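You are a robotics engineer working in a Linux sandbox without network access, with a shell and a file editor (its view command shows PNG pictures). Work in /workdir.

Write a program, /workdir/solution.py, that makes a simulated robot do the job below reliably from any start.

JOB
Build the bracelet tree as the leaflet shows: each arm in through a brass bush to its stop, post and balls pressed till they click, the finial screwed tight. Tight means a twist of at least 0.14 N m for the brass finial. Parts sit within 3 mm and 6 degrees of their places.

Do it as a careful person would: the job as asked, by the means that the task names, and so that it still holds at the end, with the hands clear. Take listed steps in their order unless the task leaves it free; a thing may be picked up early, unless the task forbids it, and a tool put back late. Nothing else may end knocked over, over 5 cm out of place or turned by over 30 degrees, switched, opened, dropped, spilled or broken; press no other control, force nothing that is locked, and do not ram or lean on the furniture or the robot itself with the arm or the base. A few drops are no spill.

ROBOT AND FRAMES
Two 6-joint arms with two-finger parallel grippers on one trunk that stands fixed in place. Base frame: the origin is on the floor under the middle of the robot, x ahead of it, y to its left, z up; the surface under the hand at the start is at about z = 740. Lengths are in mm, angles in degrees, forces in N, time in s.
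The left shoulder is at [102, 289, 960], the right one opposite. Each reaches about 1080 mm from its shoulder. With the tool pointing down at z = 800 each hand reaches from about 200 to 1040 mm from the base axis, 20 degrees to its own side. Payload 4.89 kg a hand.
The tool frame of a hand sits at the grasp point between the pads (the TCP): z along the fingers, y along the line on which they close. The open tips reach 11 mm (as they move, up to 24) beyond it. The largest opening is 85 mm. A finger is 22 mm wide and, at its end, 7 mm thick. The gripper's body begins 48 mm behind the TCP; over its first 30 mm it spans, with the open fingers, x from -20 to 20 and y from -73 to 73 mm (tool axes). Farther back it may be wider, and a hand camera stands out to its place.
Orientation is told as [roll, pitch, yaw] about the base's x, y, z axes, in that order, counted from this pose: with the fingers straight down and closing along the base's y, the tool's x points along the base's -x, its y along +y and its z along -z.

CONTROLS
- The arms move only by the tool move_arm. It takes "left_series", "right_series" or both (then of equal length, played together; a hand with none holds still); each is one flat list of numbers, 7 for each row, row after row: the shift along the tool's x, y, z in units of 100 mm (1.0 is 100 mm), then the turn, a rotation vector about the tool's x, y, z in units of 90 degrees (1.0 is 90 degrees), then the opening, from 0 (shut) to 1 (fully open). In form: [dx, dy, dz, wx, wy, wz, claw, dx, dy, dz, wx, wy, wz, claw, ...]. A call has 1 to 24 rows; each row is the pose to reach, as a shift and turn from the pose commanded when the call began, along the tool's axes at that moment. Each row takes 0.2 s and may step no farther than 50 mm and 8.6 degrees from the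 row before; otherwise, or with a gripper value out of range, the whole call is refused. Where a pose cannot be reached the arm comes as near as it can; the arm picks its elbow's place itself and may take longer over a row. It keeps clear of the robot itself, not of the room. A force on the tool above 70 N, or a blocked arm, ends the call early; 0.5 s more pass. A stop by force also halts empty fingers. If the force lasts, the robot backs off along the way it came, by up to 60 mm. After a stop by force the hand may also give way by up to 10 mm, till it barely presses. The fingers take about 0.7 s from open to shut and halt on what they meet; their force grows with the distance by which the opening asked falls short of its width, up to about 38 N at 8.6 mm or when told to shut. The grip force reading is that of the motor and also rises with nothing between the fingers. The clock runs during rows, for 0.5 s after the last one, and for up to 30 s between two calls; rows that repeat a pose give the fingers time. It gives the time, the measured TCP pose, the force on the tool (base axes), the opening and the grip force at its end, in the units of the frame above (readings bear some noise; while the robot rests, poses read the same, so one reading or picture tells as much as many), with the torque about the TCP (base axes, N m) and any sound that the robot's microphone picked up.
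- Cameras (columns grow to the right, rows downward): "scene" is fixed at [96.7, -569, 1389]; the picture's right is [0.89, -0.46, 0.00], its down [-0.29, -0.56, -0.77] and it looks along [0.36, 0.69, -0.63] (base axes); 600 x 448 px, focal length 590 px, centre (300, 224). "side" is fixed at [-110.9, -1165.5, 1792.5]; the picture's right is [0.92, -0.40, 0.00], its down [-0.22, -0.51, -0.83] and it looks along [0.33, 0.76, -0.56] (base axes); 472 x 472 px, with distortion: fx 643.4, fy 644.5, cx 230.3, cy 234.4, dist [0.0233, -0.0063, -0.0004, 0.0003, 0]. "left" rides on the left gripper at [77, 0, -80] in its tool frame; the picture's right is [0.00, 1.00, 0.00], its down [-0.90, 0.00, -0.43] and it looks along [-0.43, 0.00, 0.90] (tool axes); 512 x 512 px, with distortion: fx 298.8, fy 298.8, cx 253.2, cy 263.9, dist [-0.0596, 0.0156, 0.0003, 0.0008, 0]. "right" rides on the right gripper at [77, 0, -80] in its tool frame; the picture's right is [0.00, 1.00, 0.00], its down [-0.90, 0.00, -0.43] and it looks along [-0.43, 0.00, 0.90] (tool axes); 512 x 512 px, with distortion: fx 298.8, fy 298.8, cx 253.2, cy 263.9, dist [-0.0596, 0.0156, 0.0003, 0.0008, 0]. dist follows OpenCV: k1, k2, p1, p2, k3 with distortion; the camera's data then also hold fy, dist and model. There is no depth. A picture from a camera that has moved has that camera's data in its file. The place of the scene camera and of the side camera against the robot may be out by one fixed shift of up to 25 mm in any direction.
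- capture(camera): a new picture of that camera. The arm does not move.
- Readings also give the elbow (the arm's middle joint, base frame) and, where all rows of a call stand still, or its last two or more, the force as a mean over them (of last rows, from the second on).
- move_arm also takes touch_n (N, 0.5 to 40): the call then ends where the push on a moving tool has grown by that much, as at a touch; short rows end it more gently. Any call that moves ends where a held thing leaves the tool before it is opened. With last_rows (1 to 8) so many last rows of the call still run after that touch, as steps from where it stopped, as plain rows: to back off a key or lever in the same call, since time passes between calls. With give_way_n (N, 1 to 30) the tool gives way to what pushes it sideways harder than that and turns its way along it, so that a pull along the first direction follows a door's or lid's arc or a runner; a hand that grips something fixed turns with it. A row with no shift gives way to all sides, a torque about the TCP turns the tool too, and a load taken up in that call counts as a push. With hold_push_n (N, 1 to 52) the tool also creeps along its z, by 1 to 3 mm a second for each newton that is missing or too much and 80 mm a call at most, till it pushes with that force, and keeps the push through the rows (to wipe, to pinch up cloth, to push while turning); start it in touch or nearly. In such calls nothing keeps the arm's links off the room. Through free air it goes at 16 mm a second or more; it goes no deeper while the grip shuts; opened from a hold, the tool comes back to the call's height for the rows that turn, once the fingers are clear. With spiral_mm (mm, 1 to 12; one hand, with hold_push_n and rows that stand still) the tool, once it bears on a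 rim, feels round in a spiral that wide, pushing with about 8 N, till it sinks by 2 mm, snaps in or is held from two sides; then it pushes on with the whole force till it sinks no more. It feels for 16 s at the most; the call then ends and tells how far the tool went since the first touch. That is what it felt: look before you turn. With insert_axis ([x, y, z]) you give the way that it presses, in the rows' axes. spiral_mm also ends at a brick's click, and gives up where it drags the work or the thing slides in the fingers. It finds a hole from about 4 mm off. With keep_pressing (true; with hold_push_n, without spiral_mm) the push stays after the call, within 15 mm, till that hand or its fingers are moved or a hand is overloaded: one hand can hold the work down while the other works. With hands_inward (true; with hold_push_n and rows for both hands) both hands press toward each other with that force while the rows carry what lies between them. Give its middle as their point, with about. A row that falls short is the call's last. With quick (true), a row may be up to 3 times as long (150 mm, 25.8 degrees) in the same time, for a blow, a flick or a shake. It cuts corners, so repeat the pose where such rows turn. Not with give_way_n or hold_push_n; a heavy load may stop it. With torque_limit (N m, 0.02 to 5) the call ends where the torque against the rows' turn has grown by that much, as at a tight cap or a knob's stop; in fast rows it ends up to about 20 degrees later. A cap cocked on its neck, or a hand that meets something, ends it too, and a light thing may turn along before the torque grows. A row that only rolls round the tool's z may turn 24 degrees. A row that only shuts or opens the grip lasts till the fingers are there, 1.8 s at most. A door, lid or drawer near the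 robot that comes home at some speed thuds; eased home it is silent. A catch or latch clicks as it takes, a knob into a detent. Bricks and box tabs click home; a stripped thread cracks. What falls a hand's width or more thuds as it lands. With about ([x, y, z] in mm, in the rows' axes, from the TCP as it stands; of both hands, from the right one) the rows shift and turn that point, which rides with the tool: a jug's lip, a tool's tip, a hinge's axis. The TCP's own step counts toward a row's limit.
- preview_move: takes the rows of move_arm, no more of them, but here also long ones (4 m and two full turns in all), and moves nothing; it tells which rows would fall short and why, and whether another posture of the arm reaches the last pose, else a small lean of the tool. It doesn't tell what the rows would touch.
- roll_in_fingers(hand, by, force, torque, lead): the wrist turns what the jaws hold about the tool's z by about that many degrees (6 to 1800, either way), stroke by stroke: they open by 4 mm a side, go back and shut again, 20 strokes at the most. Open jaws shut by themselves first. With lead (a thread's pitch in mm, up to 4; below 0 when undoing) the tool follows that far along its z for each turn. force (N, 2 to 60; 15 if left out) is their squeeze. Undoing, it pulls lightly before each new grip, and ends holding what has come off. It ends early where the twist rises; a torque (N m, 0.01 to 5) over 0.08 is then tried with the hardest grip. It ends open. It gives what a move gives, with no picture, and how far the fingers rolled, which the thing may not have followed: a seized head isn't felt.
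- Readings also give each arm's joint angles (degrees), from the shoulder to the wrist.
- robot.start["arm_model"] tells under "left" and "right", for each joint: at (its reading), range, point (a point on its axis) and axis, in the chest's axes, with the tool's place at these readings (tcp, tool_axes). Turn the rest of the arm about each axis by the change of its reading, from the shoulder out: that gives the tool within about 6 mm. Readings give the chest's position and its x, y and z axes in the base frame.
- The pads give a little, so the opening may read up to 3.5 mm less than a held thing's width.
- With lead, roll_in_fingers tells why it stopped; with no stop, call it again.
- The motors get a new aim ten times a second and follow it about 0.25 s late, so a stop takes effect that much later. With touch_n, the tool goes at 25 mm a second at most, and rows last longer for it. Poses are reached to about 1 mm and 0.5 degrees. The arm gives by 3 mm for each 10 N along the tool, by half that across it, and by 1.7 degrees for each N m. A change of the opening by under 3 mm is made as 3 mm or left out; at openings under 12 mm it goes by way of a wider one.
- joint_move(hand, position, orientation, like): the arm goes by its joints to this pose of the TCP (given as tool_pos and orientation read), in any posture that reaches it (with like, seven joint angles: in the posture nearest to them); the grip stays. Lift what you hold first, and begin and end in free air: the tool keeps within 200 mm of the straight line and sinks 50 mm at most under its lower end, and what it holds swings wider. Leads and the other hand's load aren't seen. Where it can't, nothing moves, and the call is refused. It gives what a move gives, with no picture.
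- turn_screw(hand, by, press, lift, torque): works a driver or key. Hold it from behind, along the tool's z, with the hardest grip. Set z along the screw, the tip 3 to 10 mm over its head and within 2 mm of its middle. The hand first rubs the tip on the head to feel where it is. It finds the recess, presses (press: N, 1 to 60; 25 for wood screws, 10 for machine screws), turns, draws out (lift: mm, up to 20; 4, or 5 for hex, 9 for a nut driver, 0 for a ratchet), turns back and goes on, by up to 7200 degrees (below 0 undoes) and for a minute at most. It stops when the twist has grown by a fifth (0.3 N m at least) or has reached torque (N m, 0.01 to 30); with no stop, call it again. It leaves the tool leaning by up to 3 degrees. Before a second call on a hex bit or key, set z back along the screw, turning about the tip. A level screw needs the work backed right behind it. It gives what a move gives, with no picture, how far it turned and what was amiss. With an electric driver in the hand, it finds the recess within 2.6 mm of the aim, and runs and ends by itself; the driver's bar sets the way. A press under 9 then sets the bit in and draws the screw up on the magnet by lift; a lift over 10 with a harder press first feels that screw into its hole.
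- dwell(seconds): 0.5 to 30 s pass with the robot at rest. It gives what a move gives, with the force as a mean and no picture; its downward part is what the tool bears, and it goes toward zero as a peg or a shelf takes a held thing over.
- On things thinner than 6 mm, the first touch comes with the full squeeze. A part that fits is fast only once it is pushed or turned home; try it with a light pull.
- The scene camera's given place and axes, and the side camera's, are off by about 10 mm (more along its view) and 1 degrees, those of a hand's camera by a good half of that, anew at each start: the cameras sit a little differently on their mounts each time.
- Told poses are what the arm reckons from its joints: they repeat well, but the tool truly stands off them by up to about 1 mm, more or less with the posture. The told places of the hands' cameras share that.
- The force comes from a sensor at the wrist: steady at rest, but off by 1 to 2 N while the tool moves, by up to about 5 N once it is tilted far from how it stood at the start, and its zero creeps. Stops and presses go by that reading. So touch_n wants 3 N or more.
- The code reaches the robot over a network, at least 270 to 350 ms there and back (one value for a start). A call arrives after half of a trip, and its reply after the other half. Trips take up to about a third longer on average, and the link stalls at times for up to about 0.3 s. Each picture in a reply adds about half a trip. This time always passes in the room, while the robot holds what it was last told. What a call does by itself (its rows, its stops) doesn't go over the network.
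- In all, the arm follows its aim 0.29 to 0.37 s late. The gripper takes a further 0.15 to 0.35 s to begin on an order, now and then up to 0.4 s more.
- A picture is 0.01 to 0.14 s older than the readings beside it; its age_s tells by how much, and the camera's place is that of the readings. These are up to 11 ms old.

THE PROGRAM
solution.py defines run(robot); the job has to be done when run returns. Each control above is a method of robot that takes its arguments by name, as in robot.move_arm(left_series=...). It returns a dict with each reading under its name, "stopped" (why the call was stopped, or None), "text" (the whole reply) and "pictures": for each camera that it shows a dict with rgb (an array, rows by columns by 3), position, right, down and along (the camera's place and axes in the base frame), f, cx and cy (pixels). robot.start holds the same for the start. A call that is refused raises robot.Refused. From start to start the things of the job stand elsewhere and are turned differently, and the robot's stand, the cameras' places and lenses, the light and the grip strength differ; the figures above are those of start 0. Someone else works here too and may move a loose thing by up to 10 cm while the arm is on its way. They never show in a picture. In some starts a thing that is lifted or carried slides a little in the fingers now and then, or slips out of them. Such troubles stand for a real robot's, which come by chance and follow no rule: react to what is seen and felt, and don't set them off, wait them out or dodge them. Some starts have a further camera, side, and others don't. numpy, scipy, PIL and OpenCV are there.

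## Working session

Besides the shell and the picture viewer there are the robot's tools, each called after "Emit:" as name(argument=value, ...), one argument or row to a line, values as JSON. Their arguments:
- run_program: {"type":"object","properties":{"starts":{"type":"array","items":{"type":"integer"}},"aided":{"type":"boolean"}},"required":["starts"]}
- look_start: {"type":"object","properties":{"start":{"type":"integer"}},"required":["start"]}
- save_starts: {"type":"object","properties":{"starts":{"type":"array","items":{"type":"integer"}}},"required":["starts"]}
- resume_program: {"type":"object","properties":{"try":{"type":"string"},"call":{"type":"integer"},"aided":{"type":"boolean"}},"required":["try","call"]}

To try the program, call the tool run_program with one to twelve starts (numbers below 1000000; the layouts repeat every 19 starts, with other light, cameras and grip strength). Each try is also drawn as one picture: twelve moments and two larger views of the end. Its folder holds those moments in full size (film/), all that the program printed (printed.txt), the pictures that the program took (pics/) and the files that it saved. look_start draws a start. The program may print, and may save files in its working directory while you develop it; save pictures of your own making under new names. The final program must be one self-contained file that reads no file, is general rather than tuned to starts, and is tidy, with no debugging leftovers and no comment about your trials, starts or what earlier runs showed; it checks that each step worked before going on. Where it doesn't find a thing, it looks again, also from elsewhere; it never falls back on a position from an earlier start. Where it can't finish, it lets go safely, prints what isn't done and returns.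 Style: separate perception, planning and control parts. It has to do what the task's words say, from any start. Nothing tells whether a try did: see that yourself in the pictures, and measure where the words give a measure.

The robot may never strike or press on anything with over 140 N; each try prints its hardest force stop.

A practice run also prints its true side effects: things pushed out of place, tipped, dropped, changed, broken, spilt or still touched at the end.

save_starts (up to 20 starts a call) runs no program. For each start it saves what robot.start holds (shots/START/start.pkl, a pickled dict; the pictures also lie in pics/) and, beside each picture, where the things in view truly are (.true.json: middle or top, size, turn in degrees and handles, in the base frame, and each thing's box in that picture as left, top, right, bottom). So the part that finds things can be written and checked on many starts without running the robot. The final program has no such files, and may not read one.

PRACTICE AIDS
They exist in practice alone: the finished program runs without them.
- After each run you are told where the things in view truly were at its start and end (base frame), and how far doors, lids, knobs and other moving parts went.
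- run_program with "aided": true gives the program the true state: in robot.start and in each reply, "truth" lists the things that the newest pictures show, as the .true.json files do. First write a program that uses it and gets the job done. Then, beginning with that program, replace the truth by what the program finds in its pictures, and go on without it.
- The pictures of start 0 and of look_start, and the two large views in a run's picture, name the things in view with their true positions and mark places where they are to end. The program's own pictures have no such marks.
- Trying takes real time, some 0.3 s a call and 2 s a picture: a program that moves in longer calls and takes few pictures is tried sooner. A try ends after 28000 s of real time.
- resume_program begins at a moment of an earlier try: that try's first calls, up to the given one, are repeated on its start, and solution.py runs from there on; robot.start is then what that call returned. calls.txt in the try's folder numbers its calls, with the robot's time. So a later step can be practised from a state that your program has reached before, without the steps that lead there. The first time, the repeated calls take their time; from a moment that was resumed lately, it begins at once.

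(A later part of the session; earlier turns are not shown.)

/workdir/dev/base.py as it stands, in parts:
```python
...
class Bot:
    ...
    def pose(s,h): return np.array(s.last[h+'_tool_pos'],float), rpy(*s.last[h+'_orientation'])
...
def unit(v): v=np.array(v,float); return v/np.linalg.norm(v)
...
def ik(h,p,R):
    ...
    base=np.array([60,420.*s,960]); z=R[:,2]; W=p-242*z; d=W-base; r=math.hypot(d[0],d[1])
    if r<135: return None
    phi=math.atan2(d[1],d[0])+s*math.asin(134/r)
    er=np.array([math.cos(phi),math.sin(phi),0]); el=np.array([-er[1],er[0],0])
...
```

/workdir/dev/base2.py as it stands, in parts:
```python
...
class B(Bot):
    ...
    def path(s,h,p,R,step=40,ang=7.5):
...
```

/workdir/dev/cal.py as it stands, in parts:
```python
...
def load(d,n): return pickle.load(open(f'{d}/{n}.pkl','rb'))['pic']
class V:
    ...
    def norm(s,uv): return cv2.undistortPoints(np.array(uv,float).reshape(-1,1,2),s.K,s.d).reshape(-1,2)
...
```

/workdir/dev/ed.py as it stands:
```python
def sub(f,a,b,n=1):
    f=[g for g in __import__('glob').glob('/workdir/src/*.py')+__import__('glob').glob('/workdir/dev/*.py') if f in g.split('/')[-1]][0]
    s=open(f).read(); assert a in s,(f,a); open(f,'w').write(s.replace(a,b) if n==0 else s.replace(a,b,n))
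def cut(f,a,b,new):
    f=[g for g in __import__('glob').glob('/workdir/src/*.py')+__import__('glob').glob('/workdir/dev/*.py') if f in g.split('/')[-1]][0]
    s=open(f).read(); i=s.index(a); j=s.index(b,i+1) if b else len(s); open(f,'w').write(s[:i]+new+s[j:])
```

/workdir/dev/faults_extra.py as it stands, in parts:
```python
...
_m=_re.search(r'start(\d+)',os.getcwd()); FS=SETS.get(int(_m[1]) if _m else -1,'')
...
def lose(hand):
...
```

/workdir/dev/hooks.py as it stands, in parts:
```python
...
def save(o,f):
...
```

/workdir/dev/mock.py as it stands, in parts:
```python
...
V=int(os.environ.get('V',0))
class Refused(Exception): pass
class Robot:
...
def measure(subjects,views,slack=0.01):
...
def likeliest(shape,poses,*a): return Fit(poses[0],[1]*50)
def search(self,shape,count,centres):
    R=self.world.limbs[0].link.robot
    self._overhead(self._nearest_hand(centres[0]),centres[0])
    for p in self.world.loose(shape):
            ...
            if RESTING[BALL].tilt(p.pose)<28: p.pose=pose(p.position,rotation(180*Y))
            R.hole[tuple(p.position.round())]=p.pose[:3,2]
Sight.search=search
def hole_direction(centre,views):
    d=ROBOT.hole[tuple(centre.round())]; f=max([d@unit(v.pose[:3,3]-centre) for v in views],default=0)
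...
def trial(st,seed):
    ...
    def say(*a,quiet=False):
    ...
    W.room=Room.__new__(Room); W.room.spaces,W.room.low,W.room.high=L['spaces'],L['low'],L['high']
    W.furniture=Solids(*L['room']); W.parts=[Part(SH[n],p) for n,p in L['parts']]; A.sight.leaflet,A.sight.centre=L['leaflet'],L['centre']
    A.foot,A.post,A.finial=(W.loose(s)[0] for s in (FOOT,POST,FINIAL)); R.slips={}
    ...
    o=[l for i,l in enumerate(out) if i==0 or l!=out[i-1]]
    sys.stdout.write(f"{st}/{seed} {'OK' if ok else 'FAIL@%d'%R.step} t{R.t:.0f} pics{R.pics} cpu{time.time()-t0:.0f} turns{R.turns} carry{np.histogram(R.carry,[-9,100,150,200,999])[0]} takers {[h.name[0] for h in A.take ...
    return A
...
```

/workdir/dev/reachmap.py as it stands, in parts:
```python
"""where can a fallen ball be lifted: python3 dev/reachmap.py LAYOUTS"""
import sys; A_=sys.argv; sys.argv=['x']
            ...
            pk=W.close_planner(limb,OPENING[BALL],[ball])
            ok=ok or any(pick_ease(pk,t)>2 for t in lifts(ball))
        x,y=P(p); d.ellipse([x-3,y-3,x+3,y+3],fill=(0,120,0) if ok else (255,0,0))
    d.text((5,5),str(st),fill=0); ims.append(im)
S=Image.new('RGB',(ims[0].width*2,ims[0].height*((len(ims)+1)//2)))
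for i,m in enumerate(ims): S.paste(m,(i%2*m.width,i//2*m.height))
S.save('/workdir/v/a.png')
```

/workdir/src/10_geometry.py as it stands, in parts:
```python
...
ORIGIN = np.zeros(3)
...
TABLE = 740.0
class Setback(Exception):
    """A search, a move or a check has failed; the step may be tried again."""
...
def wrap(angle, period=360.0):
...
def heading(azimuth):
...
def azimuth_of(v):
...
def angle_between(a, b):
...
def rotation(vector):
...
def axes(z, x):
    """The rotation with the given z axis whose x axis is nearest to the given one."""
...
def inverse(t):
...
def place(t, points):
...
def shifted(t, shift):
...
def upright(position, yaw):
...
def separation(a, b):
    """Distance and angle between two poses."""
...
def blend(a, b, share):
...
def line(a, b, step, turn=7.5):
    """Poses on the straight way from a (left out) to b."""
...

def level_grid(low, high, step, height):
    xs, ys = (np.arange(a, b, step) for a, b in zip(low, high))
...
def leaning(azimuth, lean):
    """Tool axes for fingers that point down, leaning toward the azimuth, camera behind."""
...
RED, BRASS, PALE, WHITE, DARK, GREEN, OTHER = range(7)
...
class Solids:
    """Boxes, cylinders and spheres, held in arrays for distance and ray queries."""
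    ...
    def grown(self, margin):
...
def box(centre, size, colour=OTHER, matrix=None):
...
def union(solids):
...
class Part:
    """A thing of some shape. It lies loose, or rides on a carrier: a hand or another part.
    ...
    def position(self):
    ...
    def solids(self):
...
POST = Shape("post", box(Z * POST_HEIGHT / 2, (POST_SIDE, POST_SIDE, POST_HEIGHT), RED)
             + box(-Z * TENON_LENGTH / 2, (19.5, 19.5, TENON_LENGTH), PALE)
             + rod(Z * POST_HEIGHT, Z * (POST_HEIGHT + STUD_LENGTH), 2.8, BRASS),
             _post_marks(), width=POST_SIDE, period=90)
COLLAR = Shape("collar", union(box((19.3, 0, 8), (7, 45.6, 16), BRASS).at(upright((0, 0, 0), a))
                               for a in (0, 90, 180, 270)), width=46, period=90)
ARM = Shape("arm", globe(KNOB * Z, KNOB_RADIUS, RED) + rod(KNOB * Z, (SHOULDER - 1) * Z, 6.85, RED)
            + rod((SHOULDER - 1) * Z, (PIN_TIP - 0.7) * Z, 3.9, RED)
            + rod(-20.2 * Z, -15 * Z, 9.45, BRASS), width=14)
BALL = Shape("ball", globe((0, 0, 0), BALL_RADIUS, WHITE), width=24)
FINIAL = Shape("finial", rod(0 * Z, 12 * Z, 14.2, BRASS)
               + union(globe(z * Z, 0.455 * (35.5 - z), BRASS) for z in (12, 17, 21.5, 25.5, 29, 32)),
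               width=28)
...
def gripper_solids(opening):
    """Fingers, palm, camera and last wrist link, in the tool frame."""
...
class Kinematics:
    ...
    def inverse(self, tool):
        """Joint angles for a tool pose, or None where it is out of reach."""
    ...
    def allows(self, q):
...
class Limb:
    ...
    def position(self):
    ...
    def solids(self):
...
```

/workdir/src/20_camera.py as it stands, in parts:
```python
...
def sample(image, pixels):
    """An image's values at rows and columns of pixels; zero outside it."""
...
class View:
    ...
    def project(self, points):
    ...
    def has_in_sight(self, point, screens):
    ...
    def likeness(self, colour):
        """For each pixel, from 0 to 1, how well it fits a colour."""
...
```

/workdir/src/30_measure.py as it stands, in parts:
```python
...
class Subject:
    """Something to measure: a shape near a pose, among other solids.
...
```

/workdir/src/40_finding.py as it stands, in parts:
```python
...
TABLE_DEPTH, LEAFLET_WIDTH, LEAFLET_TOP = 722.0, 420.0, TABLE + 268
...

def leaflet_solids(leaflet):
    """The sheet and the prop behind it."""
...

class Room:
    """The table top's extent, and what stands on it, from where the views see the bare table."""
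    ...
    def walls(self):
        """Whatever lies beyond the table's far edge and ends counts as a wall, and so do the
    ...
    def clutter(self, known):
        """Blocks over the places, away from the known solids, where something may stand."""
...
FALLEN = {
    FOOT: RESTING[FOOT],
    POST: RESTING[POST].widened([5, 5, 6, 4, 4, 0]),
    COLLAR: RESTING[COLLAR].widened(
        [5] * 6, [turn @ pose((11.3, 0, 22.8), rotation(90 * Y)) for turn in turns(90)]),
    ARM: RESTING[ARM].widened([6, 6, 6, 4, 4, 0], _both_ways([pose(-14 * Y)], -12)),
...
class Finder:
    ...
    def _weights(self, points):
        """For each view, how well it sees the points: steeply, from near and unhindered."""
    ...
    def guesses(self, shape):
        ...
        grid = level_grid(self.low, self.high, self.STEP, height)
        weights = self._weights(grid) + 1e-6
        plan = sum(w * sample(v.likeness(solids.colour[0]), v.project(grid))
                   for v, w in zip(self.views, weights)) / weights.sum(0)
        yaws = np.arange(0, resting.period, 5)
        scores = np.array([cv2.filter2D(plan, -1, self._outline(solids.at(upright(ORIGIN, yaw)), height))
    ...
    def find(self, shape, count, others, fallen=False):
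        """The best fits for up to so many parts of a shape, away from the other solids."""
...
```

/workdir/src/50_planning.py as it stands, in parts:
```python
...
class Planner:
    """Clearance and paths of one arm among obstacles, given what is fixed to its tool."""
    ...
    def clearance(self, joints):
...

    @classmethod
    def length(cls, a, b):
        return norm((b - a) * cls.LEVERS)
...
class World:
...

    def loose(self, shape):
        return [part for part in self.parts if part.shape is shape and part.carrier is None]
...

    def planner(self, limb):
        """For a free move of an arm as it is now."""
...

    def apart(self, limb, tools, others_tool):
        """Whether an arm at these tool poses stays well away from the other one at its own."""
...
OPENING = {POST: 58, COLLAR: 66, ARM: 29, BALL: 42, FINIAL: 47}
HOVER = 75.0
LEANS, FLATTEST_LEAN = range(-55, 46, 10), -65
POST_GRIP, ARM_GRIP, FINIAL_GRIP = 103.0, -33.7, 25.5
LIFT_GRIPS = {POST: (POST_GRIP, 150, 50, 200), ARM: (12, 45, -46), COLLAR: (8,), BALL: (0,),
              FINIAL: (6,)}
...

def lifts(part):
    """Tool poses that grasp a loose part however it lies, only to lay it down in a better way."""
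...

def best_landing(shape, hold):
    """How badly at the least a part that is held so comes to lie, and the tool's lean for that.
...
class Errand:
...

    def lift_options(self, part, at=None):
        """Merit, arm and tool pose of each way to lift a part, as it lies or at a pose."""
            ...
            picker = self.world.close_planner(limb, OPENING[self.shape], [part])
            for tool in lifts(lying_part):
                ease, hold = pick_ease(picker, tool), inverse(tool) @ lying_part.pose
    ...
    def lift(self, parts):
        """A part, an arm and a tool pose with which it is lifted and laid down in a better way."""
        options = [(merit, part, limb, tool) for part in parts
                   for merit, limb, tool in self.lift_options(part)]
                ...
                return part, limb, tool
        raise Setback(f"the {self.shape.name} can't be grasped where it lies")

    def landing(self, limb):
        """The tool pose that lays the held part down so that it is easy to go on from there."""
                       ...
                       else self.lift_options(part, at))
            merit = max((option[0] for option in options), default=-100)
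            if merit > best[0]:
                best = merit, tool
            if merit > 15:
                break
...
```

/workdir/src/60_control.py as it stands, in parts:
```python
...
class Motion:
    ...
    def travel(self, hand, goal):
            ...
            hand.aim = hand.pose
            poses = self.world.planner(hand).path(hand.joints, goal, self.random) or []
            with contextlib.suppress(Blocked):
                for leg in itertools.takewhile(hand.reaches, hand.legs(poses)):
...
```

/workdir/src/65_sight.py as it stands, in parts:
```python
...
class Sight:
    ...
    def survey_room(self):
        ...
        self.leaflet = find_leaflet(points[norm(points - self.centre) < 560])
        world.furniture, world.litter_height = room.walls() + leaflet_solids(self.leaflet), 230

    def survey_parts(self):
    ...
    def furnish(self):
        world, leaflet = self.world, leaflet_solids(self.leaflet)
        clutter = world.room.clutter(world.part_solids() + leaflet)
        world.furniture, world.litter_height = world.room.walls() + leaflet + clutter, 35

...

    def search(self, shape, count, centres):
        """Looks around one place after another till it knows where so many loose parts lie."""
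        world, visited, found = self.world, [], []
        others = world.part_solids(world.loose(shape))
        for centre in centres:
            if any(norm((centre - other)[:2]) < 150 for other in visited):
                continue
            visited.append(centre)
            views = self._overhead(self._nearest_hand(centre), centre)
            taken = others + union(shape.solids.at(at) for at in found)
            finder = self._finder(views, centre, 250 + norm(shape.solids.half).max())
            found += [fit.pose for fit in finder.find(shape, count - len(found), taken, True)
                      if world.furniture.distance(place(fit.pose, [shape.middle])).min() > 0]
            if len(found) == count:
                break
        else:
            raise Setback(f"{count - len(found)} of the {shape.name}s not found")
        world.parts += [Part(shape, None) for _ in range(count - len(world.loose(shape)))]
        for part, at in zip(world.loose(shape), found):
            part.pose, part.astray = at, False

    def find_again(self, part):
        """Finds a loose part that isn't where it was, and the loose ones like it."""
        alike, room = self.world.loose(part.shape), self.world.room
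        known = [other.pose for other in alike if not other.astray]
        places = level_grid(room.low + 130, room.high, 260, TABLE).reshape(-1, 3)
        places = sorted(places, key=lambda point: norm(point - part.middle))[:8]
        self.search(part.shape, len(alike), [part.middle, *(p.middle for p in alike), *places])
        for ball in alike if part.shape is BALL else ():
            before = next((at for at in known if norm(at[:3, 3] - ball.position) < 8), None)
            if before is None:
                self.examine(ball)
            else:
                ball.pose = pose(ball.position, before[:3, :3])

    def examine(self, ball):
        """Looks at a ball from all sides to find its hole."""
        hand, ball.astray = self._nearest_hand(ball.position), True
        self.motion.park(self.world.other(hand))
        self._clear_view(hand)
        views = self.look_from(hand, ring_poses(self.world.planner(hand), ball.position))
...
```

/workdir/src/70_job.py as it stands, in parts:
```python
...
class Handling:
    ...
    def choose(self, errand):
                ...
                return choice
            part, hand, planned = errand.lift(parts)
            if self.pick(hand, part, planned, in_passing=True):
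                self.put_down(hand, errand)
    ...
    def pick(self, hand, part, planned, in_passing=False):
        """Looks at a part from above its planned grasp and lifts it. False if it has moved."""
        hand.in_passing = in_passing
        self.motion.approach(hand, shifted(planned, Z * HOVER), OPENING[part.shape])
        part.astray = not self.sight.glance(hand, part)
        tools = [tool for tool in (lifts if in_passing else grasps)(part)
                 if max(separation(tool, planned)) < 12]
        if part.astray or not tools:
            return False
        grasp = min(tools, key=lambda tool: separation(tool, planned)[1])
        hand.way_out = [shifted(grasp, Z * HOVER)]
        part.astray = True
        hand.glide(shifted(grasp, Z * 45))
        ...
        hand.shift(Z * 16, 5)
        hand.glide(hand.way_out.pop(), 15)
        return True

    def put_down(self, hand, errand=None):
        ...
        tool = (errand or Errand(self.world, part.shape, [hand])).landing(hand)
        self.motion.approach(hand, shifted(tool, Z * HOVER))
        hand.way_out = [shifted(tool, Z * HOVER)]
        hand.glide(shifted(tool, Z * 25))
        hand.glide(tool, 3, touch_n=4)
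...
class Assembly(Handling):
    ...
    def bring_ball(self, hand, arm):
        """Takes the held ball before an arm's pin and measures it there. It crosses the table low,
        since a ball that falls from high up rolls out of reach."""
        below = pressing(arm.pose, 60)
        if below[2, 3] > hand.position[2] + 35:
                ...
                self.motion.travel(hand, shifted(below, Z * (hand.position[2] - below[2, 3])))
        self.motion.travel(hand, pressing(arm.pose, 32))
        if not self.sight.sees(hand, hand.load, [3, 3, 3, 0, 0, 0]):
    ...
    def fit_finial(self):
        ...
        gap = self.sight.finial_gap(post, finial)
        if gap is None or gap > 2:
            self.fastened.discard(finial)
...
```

View /workdir/v/a.png

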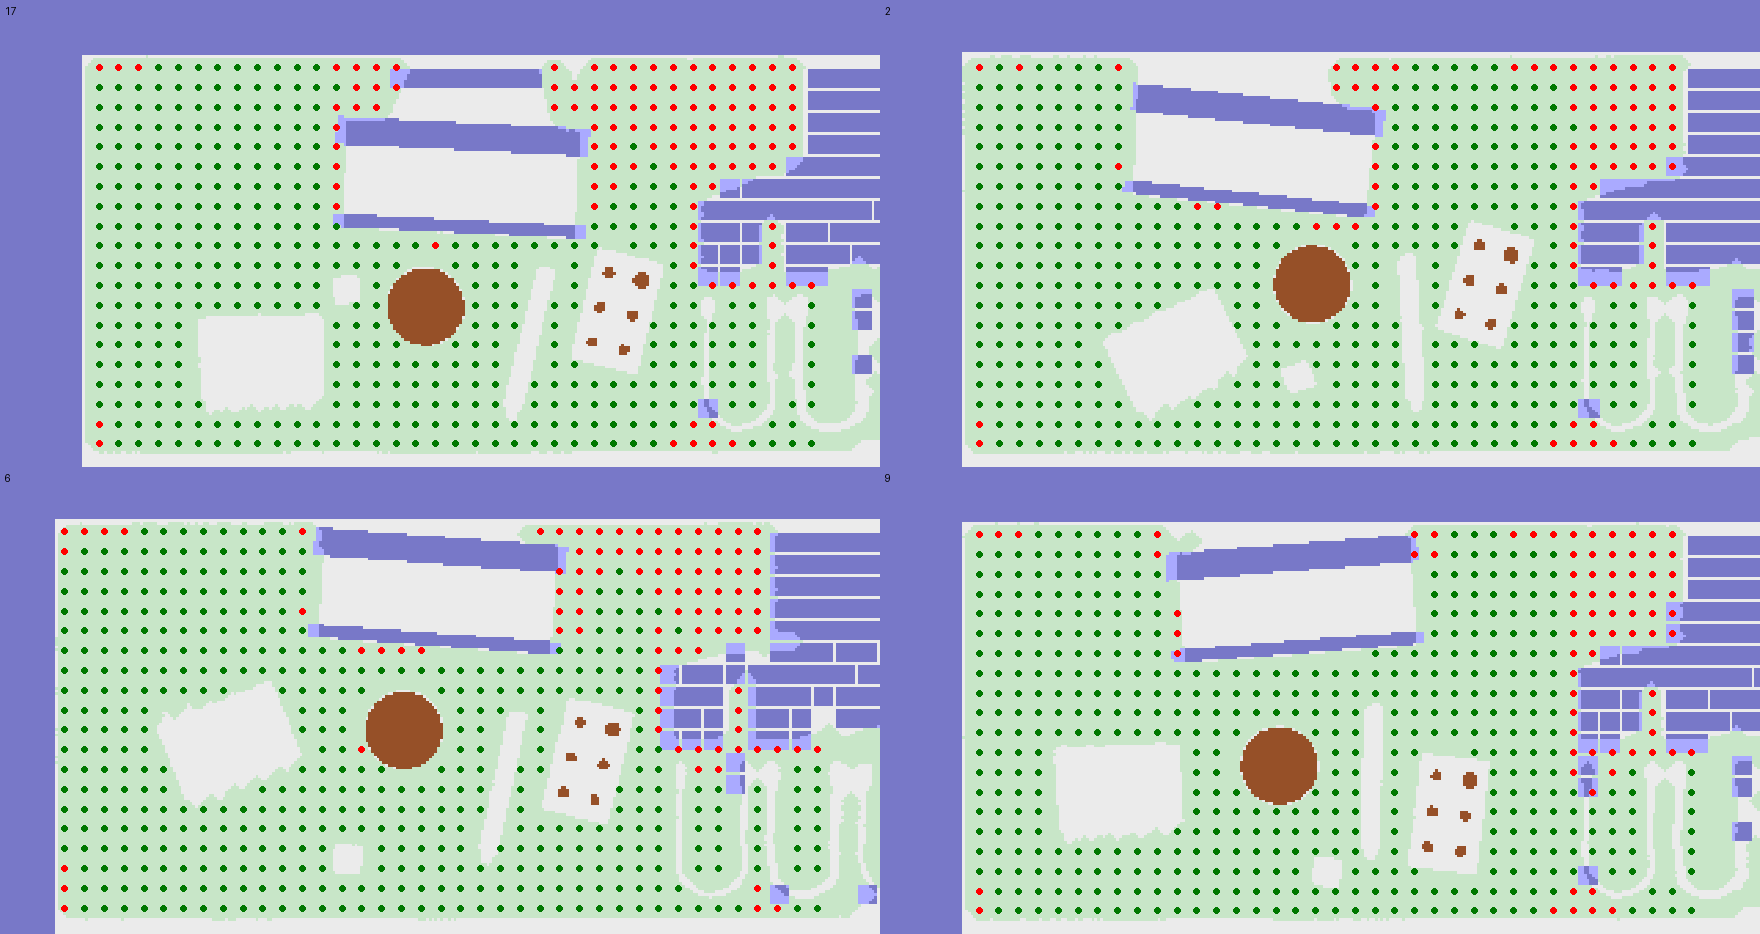

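```bash
cd /workdir && cat > /tmp/e.py <<'E'
exec(open('/workdir/dev/ed.py').read())
# leaflet
cut('40_','def leaflet_solids','class Room','''def leaflet_solids(leaflet, margin=4.0):
    """The sheet and the closed wedge that it leans on."""
    height, width = LEAFLET_TOP - TABLE, LEAFLET_WIDTH + 2 * margin
    length = height / leaflet[2, 1]
    top, run = place(leaflet, (0, length / 2, 0)), length * leaflet[2, 2]
    steps = union(box((share * run / 2 - 22, 0, -height * (1 + share) / 2),
                      (share * run + 44, width, height * (1 - share)), WHITE)
                  for share in (0, 0.2, 0.4, 0.6, 0.8))
    return (box((0, 0, -15), (width, length, 30), WHITE).at(leaflet)
            + steps.at(upright(top, azimuth_of(leaflet[:3, 2]))))


''')
sub('65_','''        world.furniture, world.litter_height = room.walls() + leaflet_solids(self.leaflet), 230
''','''        world.furniture = room.walls() + leaflet_solids(self.leaflet, 20)
        world.litter_height = 230
''')
sub('65_','''        clutter = world.room.clutter(world.part_solids() + leaflet)
''','''        clutter = world.room.clutter(world.part_solids() + leaflet.grown(10))
''')
sub('40_','''        weights = self._weights(grid) + 1e-6
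        plan = sum(w * sample(v.likeness(solids.colour[0]), v.project(grid))
                   for v, w in zip(self.views, weights)) / weights.sum(0)
''','''        weights = self._weights(grid)
        plan = sum(w * sample(v.likeness(solids.colour[0]), v.project(grid))
                   for v, w in zip(self.views, weights)) / (weights.sum(0) + 1e-6)
''')
cut('65_','    def search(','    def loose(','''    def search(self, shape, count, centres):
        """Looks around one place after another till it knows where so many loose parts lie."""
        world, visited, found, mistaken = self.world, [], [], []
        others = world.part_solids(world.loose(shape)) + leaflet_solids(self.leaflet)
        for centre in centres:
            if len(found) == count or any(norm((centre - other)[:2]) < 150 for other in visited):
                continue
            visited.append(centre)
            views = self._overhead(self._nearest_hand(centre), centre)
            finder = self._finder(views, centre, 250 + norm(shape.solids.half).max())
            for _ in range(3):
                taken = others + union(shape.solids.at(at) for at in found + mistaken)
                for fit in finder.find(shape, count - len(found), taken, True):
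                    at = self._verified(shape, fit.pose, others)
                    found += [] if at is None else [at]
                    mistaken += [fit.pose] if at is None else []
        if len(found) < count:
            raise Setback(f"{count - len(found)} of the {shape.name}s not found")
        world.parts += [Part(shape, None) for _ in range(count - len(world.loose(shape)))]
        for part, at in zip(world.loose(shape), found):
            part.pose, part.astray = at, False

    def _verified(self, shape, at, others):
        """The pose of a part that a search has found, or None if that was something else."""
        if self.world.furniture.distance(place(at, [shape.middle])).min() < 0:
            return None
        if shape is not BALL:
            return at
        for ball in self.world.loose(BALL):
            if not ball.astray and norm(ball.position - at[:3, 3]) < 8:
                return pose(at[:3, 3], ball.pose[:3, :3])
        return self.examine(Subject(BALL, at, FALLEN[BALL].doubt, others))

    def examine(self, ball):
        """Looks at a ball from all sides. Returns its pose with its hole; None if it is none."""
        hand = self._nearest_hand(ball.pose[:3, 3])
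        self.motion.park(self.world.other(hand))
        self._clear_view(hand)
        views = self.look_from(hand, ring_poses(self.world.planner(hand), ball.pose[:3, 3]))
        fit, = measure([ball], views, 1.0)
        if not fit.good or fit.support < 0.58:
            return None
        centre = fit.pose[:3, 3]
        views = [view for view in views if view.has_in_sight(centre, ball.others.grown(6))]
        return pose(centre, axes(hole_direction(centre, views), heading(3)))

    def find_again(self, part):
        """Finds a loose part that isn't where it was, and the loose ones like it."""
        alike, room = self.world.loose(part.shape), self.world.room
        places = level_grid(room.low + 130, room.high, 230, TABLE).reshape(-1, 3)
        places = sorted(places, key=lambda point: norm(point - part.middle))[:12]
        self.search(part.shape, len(alike), [part.middle, *(p.middle for p in alike), *places])

''')
# low straight carry
sub('10_','''def level_grid(''','''def swinging(a, b, pivot, swing):
    """Poses from a (left out) to b that take a point of their frame along a straight line, swing
    about the vertical by an angle, and tip evenly."""
    start, end = a @ pose(pivot), b @ pose(pivot)
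    end[:3, :3] = rotation(-swing * Z) @ end[:3, :3]
    distance, angle = separation(start, end)
    count = max(1, math.ceil(max(distance / 24, math.hypot(angle, swing) / 6)))
    shares = np.arange(1, count + 1) / count
    poses = [blend(start, end, share) for share in shares]
    return [pose(at[:3, 3], rotation(share * swing * Z) @ at[:3, :3]) @ pose(-pivot)
            for share, at in zip(shares, poses)]


def level_grid(''')
sub('50_','''    @classmethod
    def length(cls''','''    def follows(self, tools, margin):
        """Whether the arm passes through these tool poses smoothly and with that much room."""
        if self.ease(tools) < margin:
            return False
        joints = [self.kinematics.inverse(tool) for tool in tools]
        return np.abs(np.diff(joints, axis=0)).max() < 18

    @classmethod
    def length(cls''')
cut('50_','    def planner(self, limb)','    def apart','''    def planner(self, limb, low=False):
        """For a free move of an arm as it is now."""
        carried, other = gripper_solids(round(limb.opening)), self.other(limb).solids
        if limb.load:
            carried += limb.load.shape.solids.at(limb.load.offset)
        obstacles = self.obstacles([limb.load], low) + other[:4].grown(25) + other[4:]
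        return Planner(limb, carried, obstacles)

    def low_way(self, limb, goal):
        """Tool poses that take a held ball to a goal no higher than need be, since one that falls
        from high up rolls out of reach. None where no such way is free, or no ball is held."""
        if not limb.load or limb.load.shape is not BALL:
            return None
        start, pivot, planner = limb.pose, limb.load.offset[:3, 3], self.planner(limb, low=True)
        swing = wrap(azimuth_of(goal[:3, 1]) - azimuth_of(start[:3, 1]))
        for rise, turn in itertools.product((0, 20, 45), (swing, wrap(swing + 360, 720))):
            first, last = (shifted(tool, Z * rise) for tool in (start, goal))
            poses = [*line(start, first, 24), *swinging(first, last, pivot, turn),
                     *line(last, goal, 24)]
            if planner.follows([start, *poses], 10):
                return poses
        return None

''')
sub('50_','''HOVER = 75.0
''','''HOVER = 75.0
CARRYING = {POST: HOVER, COLLAR: HOVER, ARM: HOVER, BALL: 40.0, FINIAL: HOVER}
''')
sub('50_','''        raise Setback(f"the {self.shape.name} can't be grasped where it lies")
''','''        return None
''')
sub('50_','''            merit = max((option[0] for option in options), default=-100)
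''','''            merit = max((option[0] for option in options), default=-100)
            if self.shape is BALL and not self.world.low_way(limb, shifted(tool, Z * CARRYING[BALL])):
                merit -= 15
''')
sub('60_','''            poses = self.world.planner(hand).path(hand.joints, goal, self.random) or []
''','''            poses = (self.world.low_way(hand, goal)
                     or self.world.planner(hand).path(hand.joints, goal, self.random) or [])
''')
sub('70_','''            part, hand, planned = errand.lift(parts)
''','''            choice = errand.lift(parts)
            if not choice:
                parts[0].astray = True
                raise Setback(f"the {errand.shape.name} can't be grasped where it lies")
            part, hand, planned = choice
''')
sub('70_','''        hand.glide(hand.way_out.pop(), 15)
''','''        hand.way_out = []
        hand.glide(shifted(grasp, Z * CARRYING[part.shape]), 15)
''')
sub('70_','''        self.motion.approach(hand, shifted(tool, Z * HOVER))
        hand.way_out = [shifted(tool, Z * HOVER)]
''','''        self.motion.approach(hand, shifted(tool, Z * CARRYING[part.shape]))
        hand.way_out = [shifted(tool, Z * HOVER)]
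''')
sub('70_','''        """Takes the held ball before an arm's pin and measures it there. It crosses the table low,
        since a ball that falls from high up rolls out of reach."""''','''        """Takes the held ball low over the table, up before an arm's pin, and measures it there."""''')
sub('70_','if gap is None or gap > 2:','if gap is None or gap > 3:')
sub('mock','''def search(self,shape,count,centres):
    R=self.world.limbs[0].link.robot
''','''def search(self,shape,count,centres):
    R=self.world.limbs[0].link.robot; lost=[p for p in self.world.loose(shape) if p.astray]
''')
sub('mock','''            R.hole[tuple(p.position.round())]=p.pose[:3,2]
''','''            R.hole[tuple(p.position.round())]=p.pose[:3,2]
            if p in lost: self.examine(self.world.subject(p,[5,5,5,0,0,0]))
''')
sub('mock','[-9,100,150,200,999]','[-9,60,100,150,200,999]')
sub('mock',"""    W.furniture=Solids(*L['room']);""","""    W.furniture=furniture_of(L);""")
sub('mock','class Refused(','''def furniture_of(L):
    F=Solids(*L['room']); return F[:4]+leaflet_solids(L['leaflet'])+F[6:]
class Refused(''')
sub('reachmap',"W.furniture=Solids(*L['room'])","W.furniture=furniture_of(L)")
E
python3 /tmp/e.py; export OMP_NUM_THREADS=1; (python3 dev/mock.py "range(0,9)" "[0]" > /tmp/m1.txt 2>&1 &); timeout 570 python3 dev/mock.py "range(9,19)" "[0]" > /tmp/m2.txt 2>&1; cat /tmp/m1.txt /tmp/m2.txt | cut -c1-200
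```

```text
0/0 OK t1602 pics74 cpu51 turns[-15, -90, -12, 90] carry[134  11   9   6   6] takers ['l', 'r'] {}
1/0 OK t1682 pics73 cpu60 turns[92, -90, 90] carry[173  11   9   6   6] takers ['l', 'r'] {}
2/0 OK t1568 pics74 cpu76 turns[-126, -90, 90] carry[121  11   9   6   6] takers ['l', 'r'] {}
   [8] laid arm by left [555.  236.7 751.1] tilt 0
3/0 OK t1520 pics73 cpu52 turns[-21, -90, 90] carry[139  11   9   6   6] takers ['l', 'r'] {'room': (1, 3, 'take/pick')}
4/0 OK t1579 pics73 cpu54 turns[-124, -90, 90] carry[113  11   9   6   6] takers ['l', 'r'] {}
5/0 OK t1626 pics74 cpu45 turns[-91, -90, 84] carry[140  11   9   6   6] takers ['l', 'r'] {}
   [7] laid arm by left [555.  281.7 751.5] tilt 0
   [8] laid arm by left [555.  281.7 751. ] tilt 0
6/0 OK t1582 pics73 cpu52 turns[-70, -90, 90] carry[102  20   9   6   6] takers ['l', 'r'] {}
7/0 OK t1499 pics73 cpu44 turns[-36, -90, 90] carry[37 45 32 18  9] takers ['l', 'r'] {}
8/0 OK t1556 pics73 cpu47 turns[-17, -90, 96] carry[128  11   9   6   6] takers ['l', 'r'] {}
9/0 OK t1576 pics74 cpu54 turns[-81, -81, -90, 90] carry[138  11   9   6   6] takers ['l', 'r'] {}
10/0 OK t1598 pics73 cpu59 turns[-15, -90, 90] carry[136  11   9   6   6] takers ['l', 'r'] {}
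11/0 OK t1621 pics75 cpu82 turns[-35, -90, 90] carry[122  11   9   6   6] takers ['l', 'r'] {}
   [7] laid arm by left [555.  236.7 752.2] tilt 0
   [8] laid arm by left [555.  236.7 751.4] tilt 0
12/0 OK t1491 pics73 cpu52 turns[-116, -90, 90] carry[120  11   9   6   6] takers ['l', 'r'] {}
13/0 OK t1562 pics74 cpu70 turns[-66, -66, -90, 90] carry[121  11   9   6   6] takers ['l', 'r'] {}
14/0 OK t1538 pics73 cpu56 turns[-56, -90, 90] carry[119  27   9   6   6] takers ['l', 'r'] {}
15/0 OK t1667 pics78 cpu59 turns[-22, -90, 6, 24] carry[34 77 15 10  7] takers ['l', 'r'] {}
   [5] laid arm by left [510.  146.7 751.4] tilt 0
   [6] laid arm by left [510.  146.7 751.5] tilt 0
   [7] laid arm by left [510.  146.7 751.4] tilt 0
   [8] laid arm by left [510.  146.7 751.3] tilt 0
16/0 OK t1645 pics74 cpu58 turns[-17, -90, 90] carry[145  11   9   6   6] takers ['l', 'r'] {}
   [8] laid arm by left [555.  236.7 751.8] tilt 0
17/0 OK t1618 pics76 cpu51 turns[-66, -90, 96] carry[120  11   9   6   6] takers ['l', 'r'] {}
   [6] laid arm by left [581.7 255.  751.5] tilt 0
   [7] laid arm by left [581.7 255.  751.5] tilt 0
   [8] laid arm by left [581.7 255.  751.3] tilt 0
```

```bash
cd /workdir && cat > /tmp/t.py <<'E'
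import sys; sts=eval(sys.argv[1]); sys.argv=['x']
exec(open('/workdir/dev/mock.py').read().split("if __name__")[0])
_lw=World.low_way
def lw(self,limb,goal):
    r=_lw(self,limb,goal)
    if r is None and limb.load and limb.load.shape is BALL:
        start,pl=limb.pose,self.planner(limb,True); sw=wrap(azimuth_of(goal[:3,1])-azimuth_of(start[:3,1])); K=limb.kinematics
        o=[]
        for turn in (sw,wrap(sw+360,720)):
            P=[start]+swinging(start,goal,limb.load.offset[:3,3],turn); Q=[K.inverse(p) for p in P]
            bad=[i for i,q in enumerate(Q) if not K.allows(q)]
            o.append((round(turn),len(P),'lim',bad[:1],None if Q[bad[0]] is None else Q[bad[0]].round()) if bad else (round(turn),len(P),pl.clearance(np.array(Q)).min().round(),pl.clearance(np.array(Q)).argmin(),np.abs(np.diff(Q,axis=0)).max().round()))
        ROBOT.say('NOLOW',start[:3,3],goal[:3,3],limb.joints.round(),o)
    return r
World.low_way=lw
for st in sts: trial(st,0)
E
export OMP_NUM_THREADS=1; (python3 /tmp/t.py "[7,6]" > /tmp/m1.txt 2>&1 &) ; python3 /tmp/t.py "[15,14,18]" > /tmp/m2.txt 2>&1; cat /tmp/m1.txt /tmp/m2.txt | grep -v laid | sed 's/np.float64//g; s/np.int64//g; s/array//g' | cut -c1-260
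```

```text
7/0 OK t1499 pics73 cpu65 turns[-36, -90, 90] carry[37 45 32 18  9] takers ['l', 'r'] {}
   [9] NOLOW [ 426.  -206.1  813.9] [314.9 -86.3 813.9] [ -9.  18. 128. 114.  57.  41.] [(145, 30, 'lim', [26], ([ 14.,  17., 158., 197.,  61., -51.])), (-215, 40, 'lim', [16], ([ 21.,   9., 140., 157.,  89., 170.]))]
   [10] NOLOW [ 488.5 -213.4  813.5] [314.9 -86.3 813.5] [-11.  21. 126. 124.  51.  55.] [(160, 32, 'lim', [29], ([ 11.,  20., 158., 198.,  55., -58.])), (-200, 38, 'lim', [14], ([ 18.,  12., 138., 160.,  88., 169.]))]
   [11] NOLOW [ 424.4 -255.5  813.3] [314.9 -86.3 813.3] [  8.  29. 106.  90.  95.  -5.] [(70, 21, 'lim', [19], ([  8.,  18., 158., 189.,  52., -68.])), (-290, 52, 'lim', [29], ([ 23.,  10., 132., 136.,  91., 173.]))]
   [12] NOLOW [ 550.8 -201.5  813.2] [314.9 -86.3 813.2] [ 26.  36. 100. 112. 129. -55.] [(-5, 17, 'lim', [16], ([  7.,  21., 158., 191.,  46., -74.])), (355, 63, 'lim', [17], ([  16.,   18.,  136.,  175.,   93., -172.]))]
   [13] NOLOW [ 489.1 -261.8  812.7] [314.9 -86.3 812.7] [ 6. 35. 95. 86. 96. -6.] [(70, 21, 'lim', [20], ([  7.,  21., 158., 191.,  46., -74.])), (-290, 52, 'lim', [29], ([ 21.,  12., 129., 135.,  91., 171.]))]
6/0 OK t1582 pics73 cpu83 turns[-70, -90, 90] carry[102  20   9   6   6] takers ['l', 'r'] {}
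15/0 OK t1667 pics78 cpu85 turns[-22, -90, 6, 24] carry[34 77 15 10  7] takers ['l', 'r'] {}
   [9] NOLOW [ 262.8 -218.3  813.4] [ 323.5 -128.8  813.4] [  4.  11. 134. 102.  77.  13.] [(106, 25, 'lim', [18], ([ 14.,   2., 159., 175.,  73., -48.])), (-254, 46, 'lim', [11], ([  0., -11., 158., 141.,  68.,  76.]))]
   [11] NOLOW [ 390.1 -242.9  813.3] [177.3 -37.4 813.3] [  5.  25. 113.  93.  87.   3.] [(25, 17, 'lim', [16], ([ 72.,  32., 152., 219., 121.,  37.])), (-335, 59, 'lim', [25], ([ 26.,   1., 148., 155.,  89., 170.]))]
   [12] NOLOW [ 250.9 -274.6  813.7] [177.3 -37.4 813.7] [  2.  10. 136. 101.  89.   1.] [(25, 17, 'lim', [16], ([ 72.,  32., 152., 219., 121.,  37.])), (-335, 59, 'lim', [10], ([-13., -18., 158., 118.,  70.,  41.]))]
   [13] NOLOW [ 314.4 -287.9  813.7] [177.3 -37.4 813.7] [ -0.  16. 127.  98.  90.  -0.] [(25, 17, 'lim', [16], ([ 72.,  32., 152., 218., 121.,  37.])), (-335, 59, 'lim', [13], ([-11., -14., 158., 132.,  68.,  62.]))]
14/0 OK t1538 pics73 cpu84 turns[-56, -90, 90] carry[119  27   9   6   6] takers ['l', 'r'] {}
18/0 OK t1581 pics74 cpu87 turns[-6, -90, 6, 90] carry[ 50 113   9   6   6] takers ['l', 'r'] {}
```

```bash
cd /workdir && cat > /tmp/e.py <<'E'
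exec(open('/workdir/dev/ed.py').read())
cut('70_','''        below = pressing(arm.pose, 60)''','''        self.motion.travel(hand, pressing(arm.pose, 32))''','''        before = pressing(arm.pose, 60)
        for drop in np.arange(before[2, 3] - hand.position[2], 20, -25):
            if self.world.low_way(hand, shifted(before, -Z * drop)):
                with contextlib.suppress(Blocked):
                    self.motion.travel(hand, shifted(before, -Z * drop))
                break
''')
E
python3 /tmp/e.py; cat >> dev/faults_extra.py <<'E'
if FS=='E':
    TRIES=30; _bb=Assembly.bring_ball; RNG=np.random.default_rng(int(_m[1])); NDROP=[0]
    def awkward(A,k):
        L=A.sight.leaflet; along=L[:3,0]; out=unit(L[:3,2]*(1,1,0)); base=place(L,(0,(TABLE-L[2,3])/L[2,1],0)); u=RNG.uniform
        kind=['end','front','foot','cord','end','edge','high','front','tray'][k%9]
        if kind=='end': return kind,base+along*RNG.choice([1,1,-1])*u(228,250)-out*u(10,150),24
        if kind=='front': return kind,base+along*u(-200,200)+out*u(14,30),26
        if kind=='foot': return kind,A.post.position+u(84,100)*heading(u(0,360)),24
        if kind=='cord': return kind,np.array([u(300,480),u(-520,-430),0]),30
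        if kind=='edge': return kind,np.array([A.world.room.low[0]+u(45,70),u(-250,250),0]),18
        if kind=='tray': return kind,A.finial.position+u(35,60)*heading(u(0,360)),45
        return kind,A.post.position+u(130,150)*heading(u(-120,-60)),170
    def bring_ball(self,hand,arm):
        if NDROP[0]>=9: return _bb(self,hand,arm)
        k=NDROP[0]; NDROP[0]+=1
        for t in range(40):
            kind,p,h=awkward(self,k); p=np.array([p[0],p[1],TABLE+h+t//2]); pl=self.world.planner(hand,True)
            T=[pose(p,leaning(a,l))@pose(-hand.load.offset[:3,3]) for a in range(0,360,20) for l in (-45,-25,0,25,45)]
            T=[x for x in T if pl.ease([x,shifted(x,60*Z)])>3 and pl.ease([shifted(x,60*Z)])>12]
            if not T: continue
            x=min(T,key=lambda x:Planner.length(hand.joints,hand.kinematics.inverse(x)))
            try: self.motion.travel(hand,shifted(x,60*Z))
            except Blocked: continue
            hand.way_out=[shifted(x,60*Z)]; hand.glide(x,8,touch_n=5); print('FAULT drop',kind,p); lose(hand)
        return _bb(self,hand,arm)
    Assembly.bring_ball=bring_ball
E
sed -i "s/^SETS=.*/SETS={55:'E',59:'E',44:'E',66:'E'}/" dev/faults_extra.py; cat dev/hooks.py dev/faults_extra.py > dev/faults.py
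export OMP_NUM_THREADS=1; (python3 dev/mock.py "[7,15]" "[0,4]" > /tmp/m1.txt 2>&1 &) ;  python3 dev/reachmap.py "[17,2,6,9]"; sleep 100; grep -v "laid\|examine" /tmp/m1.txt | cut -c1-200
```

```text
7/0 OK t1511 pics73 cpu56 turns[-36, -90, 90] carry[51 80 23  6  6] takers ['l', 'r'] {}
15/0 OK t1676 pics78 cpu80 turns[-22, -90, 6, 24] carry[39 77 27  6  6] takers ['l', 'r'] {}
7/4 OK t1935 pics108 cpu76 turns[-36, -90, 90] carry[ 72 125  29   7   6] takers ['l', 'r'] {}
   [7] DROP arm [402.4 461.1 751.5] tilt 0
   [7] setback: the arm slipped out of the left hand insert_arm/line_up
   [11] DROP ball [ 411.1 -305.3  752. ] tilt 90
   [11] setback: the ball slipped out of the right hand set_ball/bring_ball
   [15] DROP finial [ 526.7 -324.7  758.3] tilt 120
   [15] setback: the finial slipped out of the right hand set_finial/line_up
15/4 OK t1941 pics104 cpu80 turns[-22, -90, 6, 24] carry[ 47 116  23   7  28] takers ['l', 'r'] {}
   [6] DROP arm [452.5 153.8 751.5] tilt 0
   [6] setback: the arm slipped out of the left hand choose/put_down
   [9] DROP ball [ 245.1 -167.   752. ] tilt 90
   [9] setback: the ball slipped out of the right hand set_ball/bring_ball
```

View /workdir/v/a.png

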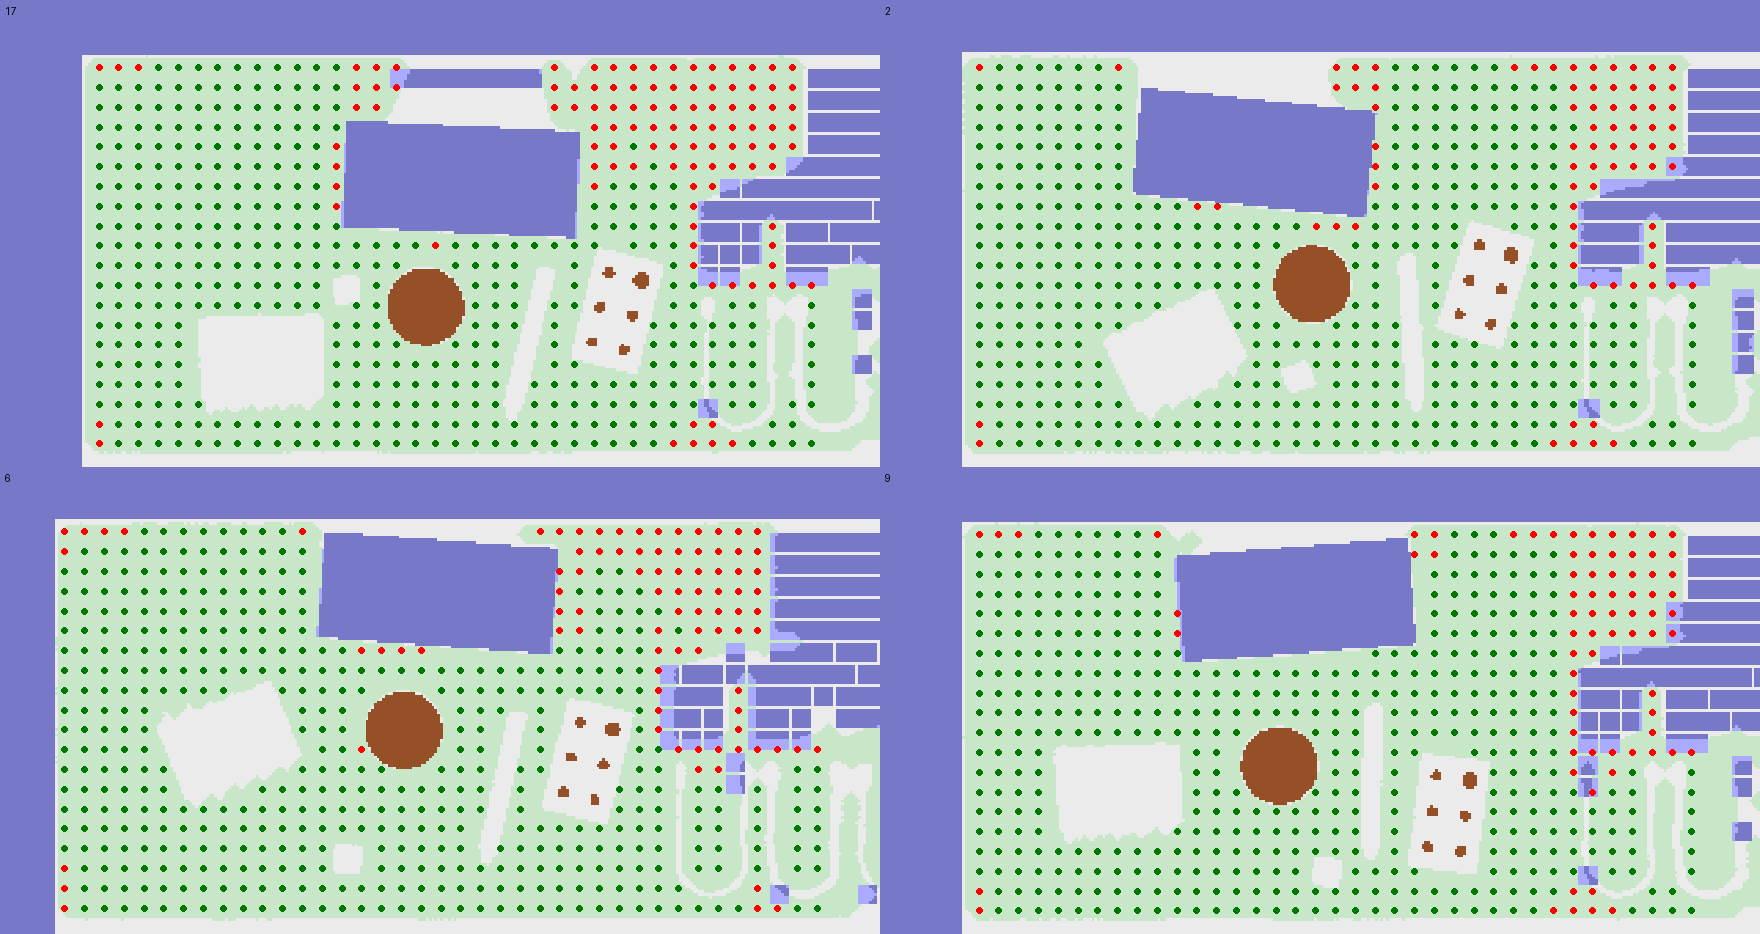

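```bash
cd /workdir; cat > /tmp/e.py <<'E'
exec(open('/workdir/dev/ed.py').read())
cut('50_','def lifts(part)','def best_landing','''def lifts(part, cramped=False):
    """Tool poses that grasp a loose part however it lies, only to lay it down in a better way.
    For a cramped place there are more of them, some with the part near the edge of the pads."""
    at, shape = part.pose, part.shape
    if shape is BALL:
        azimuths = azimuth_of(at[:3, 2]) + np.arange(0, 360, 10 if cramped else 30)
    elif 20 < angle_between(at[:3, 2], Z) < 160:
        azimuths = azimuth_of(at[:3, 2]) + np.arange(0, 360, 180)
    else:
        azimuths = azimuth_of(at[:3, 0]) + np.arange(0, 360, shape.period or 30)
    ground = max(part.solids.bottom, TABLE)
    return [tips_clear(pose(place(at, Z * grip), leaning(azimuth, lean)) @ pose((aside, 0, -16)),
                       shape, ground)
            for grip in LIFT_GRIPS[shape] for azimuth in azimuths for lean in LEANS
            for aside in ((0, -5, 5) if cramped else (0,))]


''')
sub('50_','''    def lift_options(self, part, at=None):''','''    def lift_options(self, part, at=None, cramped=False):''')
sub('50_','''            for tool in lifts(lying_part):''','''            for tool in lifts(lying_part, cramped):''')
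cut('50_','''        options = [(merit, part, limb, tool) for part in parts''','''    def landing(self''','''        for cramped in (False, True):
            options = [(merit, part, limb, tool) for part in parts
                       for merit, limb, tool in self.lift_options(part, cramped=cramped)]
            for _, part, limb, tool in sorted(options, key=lambda option: -option[0]):
                if any(True for _ in landings(self.world, limb, part, inverse(tool) @ part.pose)):
                    return part, limb, tool
        return None

''')
sub('70_','''        tools = [tool for tool in (lifts if in_passing else grasps)(part)
                 if max(separation(tool, planned)) < 12]
        if part.astray or not tools:
            return False
        grasp = min(tools, key=lambda tool: separation(tool, planned)[1])
''','''        tools = [tool for tool in (lifts(part, cramped=True) if in_passing else grasps(part))
                 if max(separation(tool, planned)) < 12]
        if part.astray or not tools:
            return False
        hold = inverse(planned) @ pose(middle)
        grasp = min(tools, key=lambda tool: separation(tool, planned)[1]
                    + norm(place(tool @ hold, ORIGIN) - part.middle))
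''')
sub('70_','''        hand.in_passing = in_passing
''','''        hand.in_passing, middle = in_passing, part.middle
''')
sub('70_','''        hold = inverse(planned) @ pose(middle)
        grasp = min(tools, key=lambda tool: separation(tool, planned)[1]
                    + norm(place(tool @ hold, ORIGIN) - part.middle))
''','''        grasp = min(tools, key=lambda tool: separation(tool, planned)[1]
                    + norm(place(tool, held) - part.middle))
''')
sub('70_','''        hand.in_passing, middle = in_passing, part.middle
''','''        hand.in_passing, held = in_passing, place(inverse(planned), part.middle)
''')
sub('reachmap','''            ok=ok or any(pick_ease(pk,t)>2 for t in lifts(ball))
''','''            ok=ok or any(pick_ease(pk,t)>2 for t in lifts(ball))
        for limb in W.limbs:
            pk=W.close_planner(limb,OPENING[BALL],[ball])
            ok=ok or (p[0]<800 and abs(p[1])<500 and any(pick_ease(pk,t)>2 for t in lifts(ball,True)))
''')
E
python3 /tmp/e.py; export OMP_NUM_THREADS=1; (python3 dev/mock.py "[2,6,17]" "[5]" > /tmp/m1.txt 2>&1 &) ;  python3 dev/reachmap.py "[17,2,6,9]"; python3 -c "
from PIL import Image; im=Image.open('v/a.png'); im.resize((im.width*2//3,im.height*2//3),Image.LANCZOS).save('v/a.png')"; grep -v "examine" /tmp/m1.txt | cut -c1-160
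```

```text
Still running in the background as job /tmp/bash_jobs.1000/f87300df848f (pid 5535).
```

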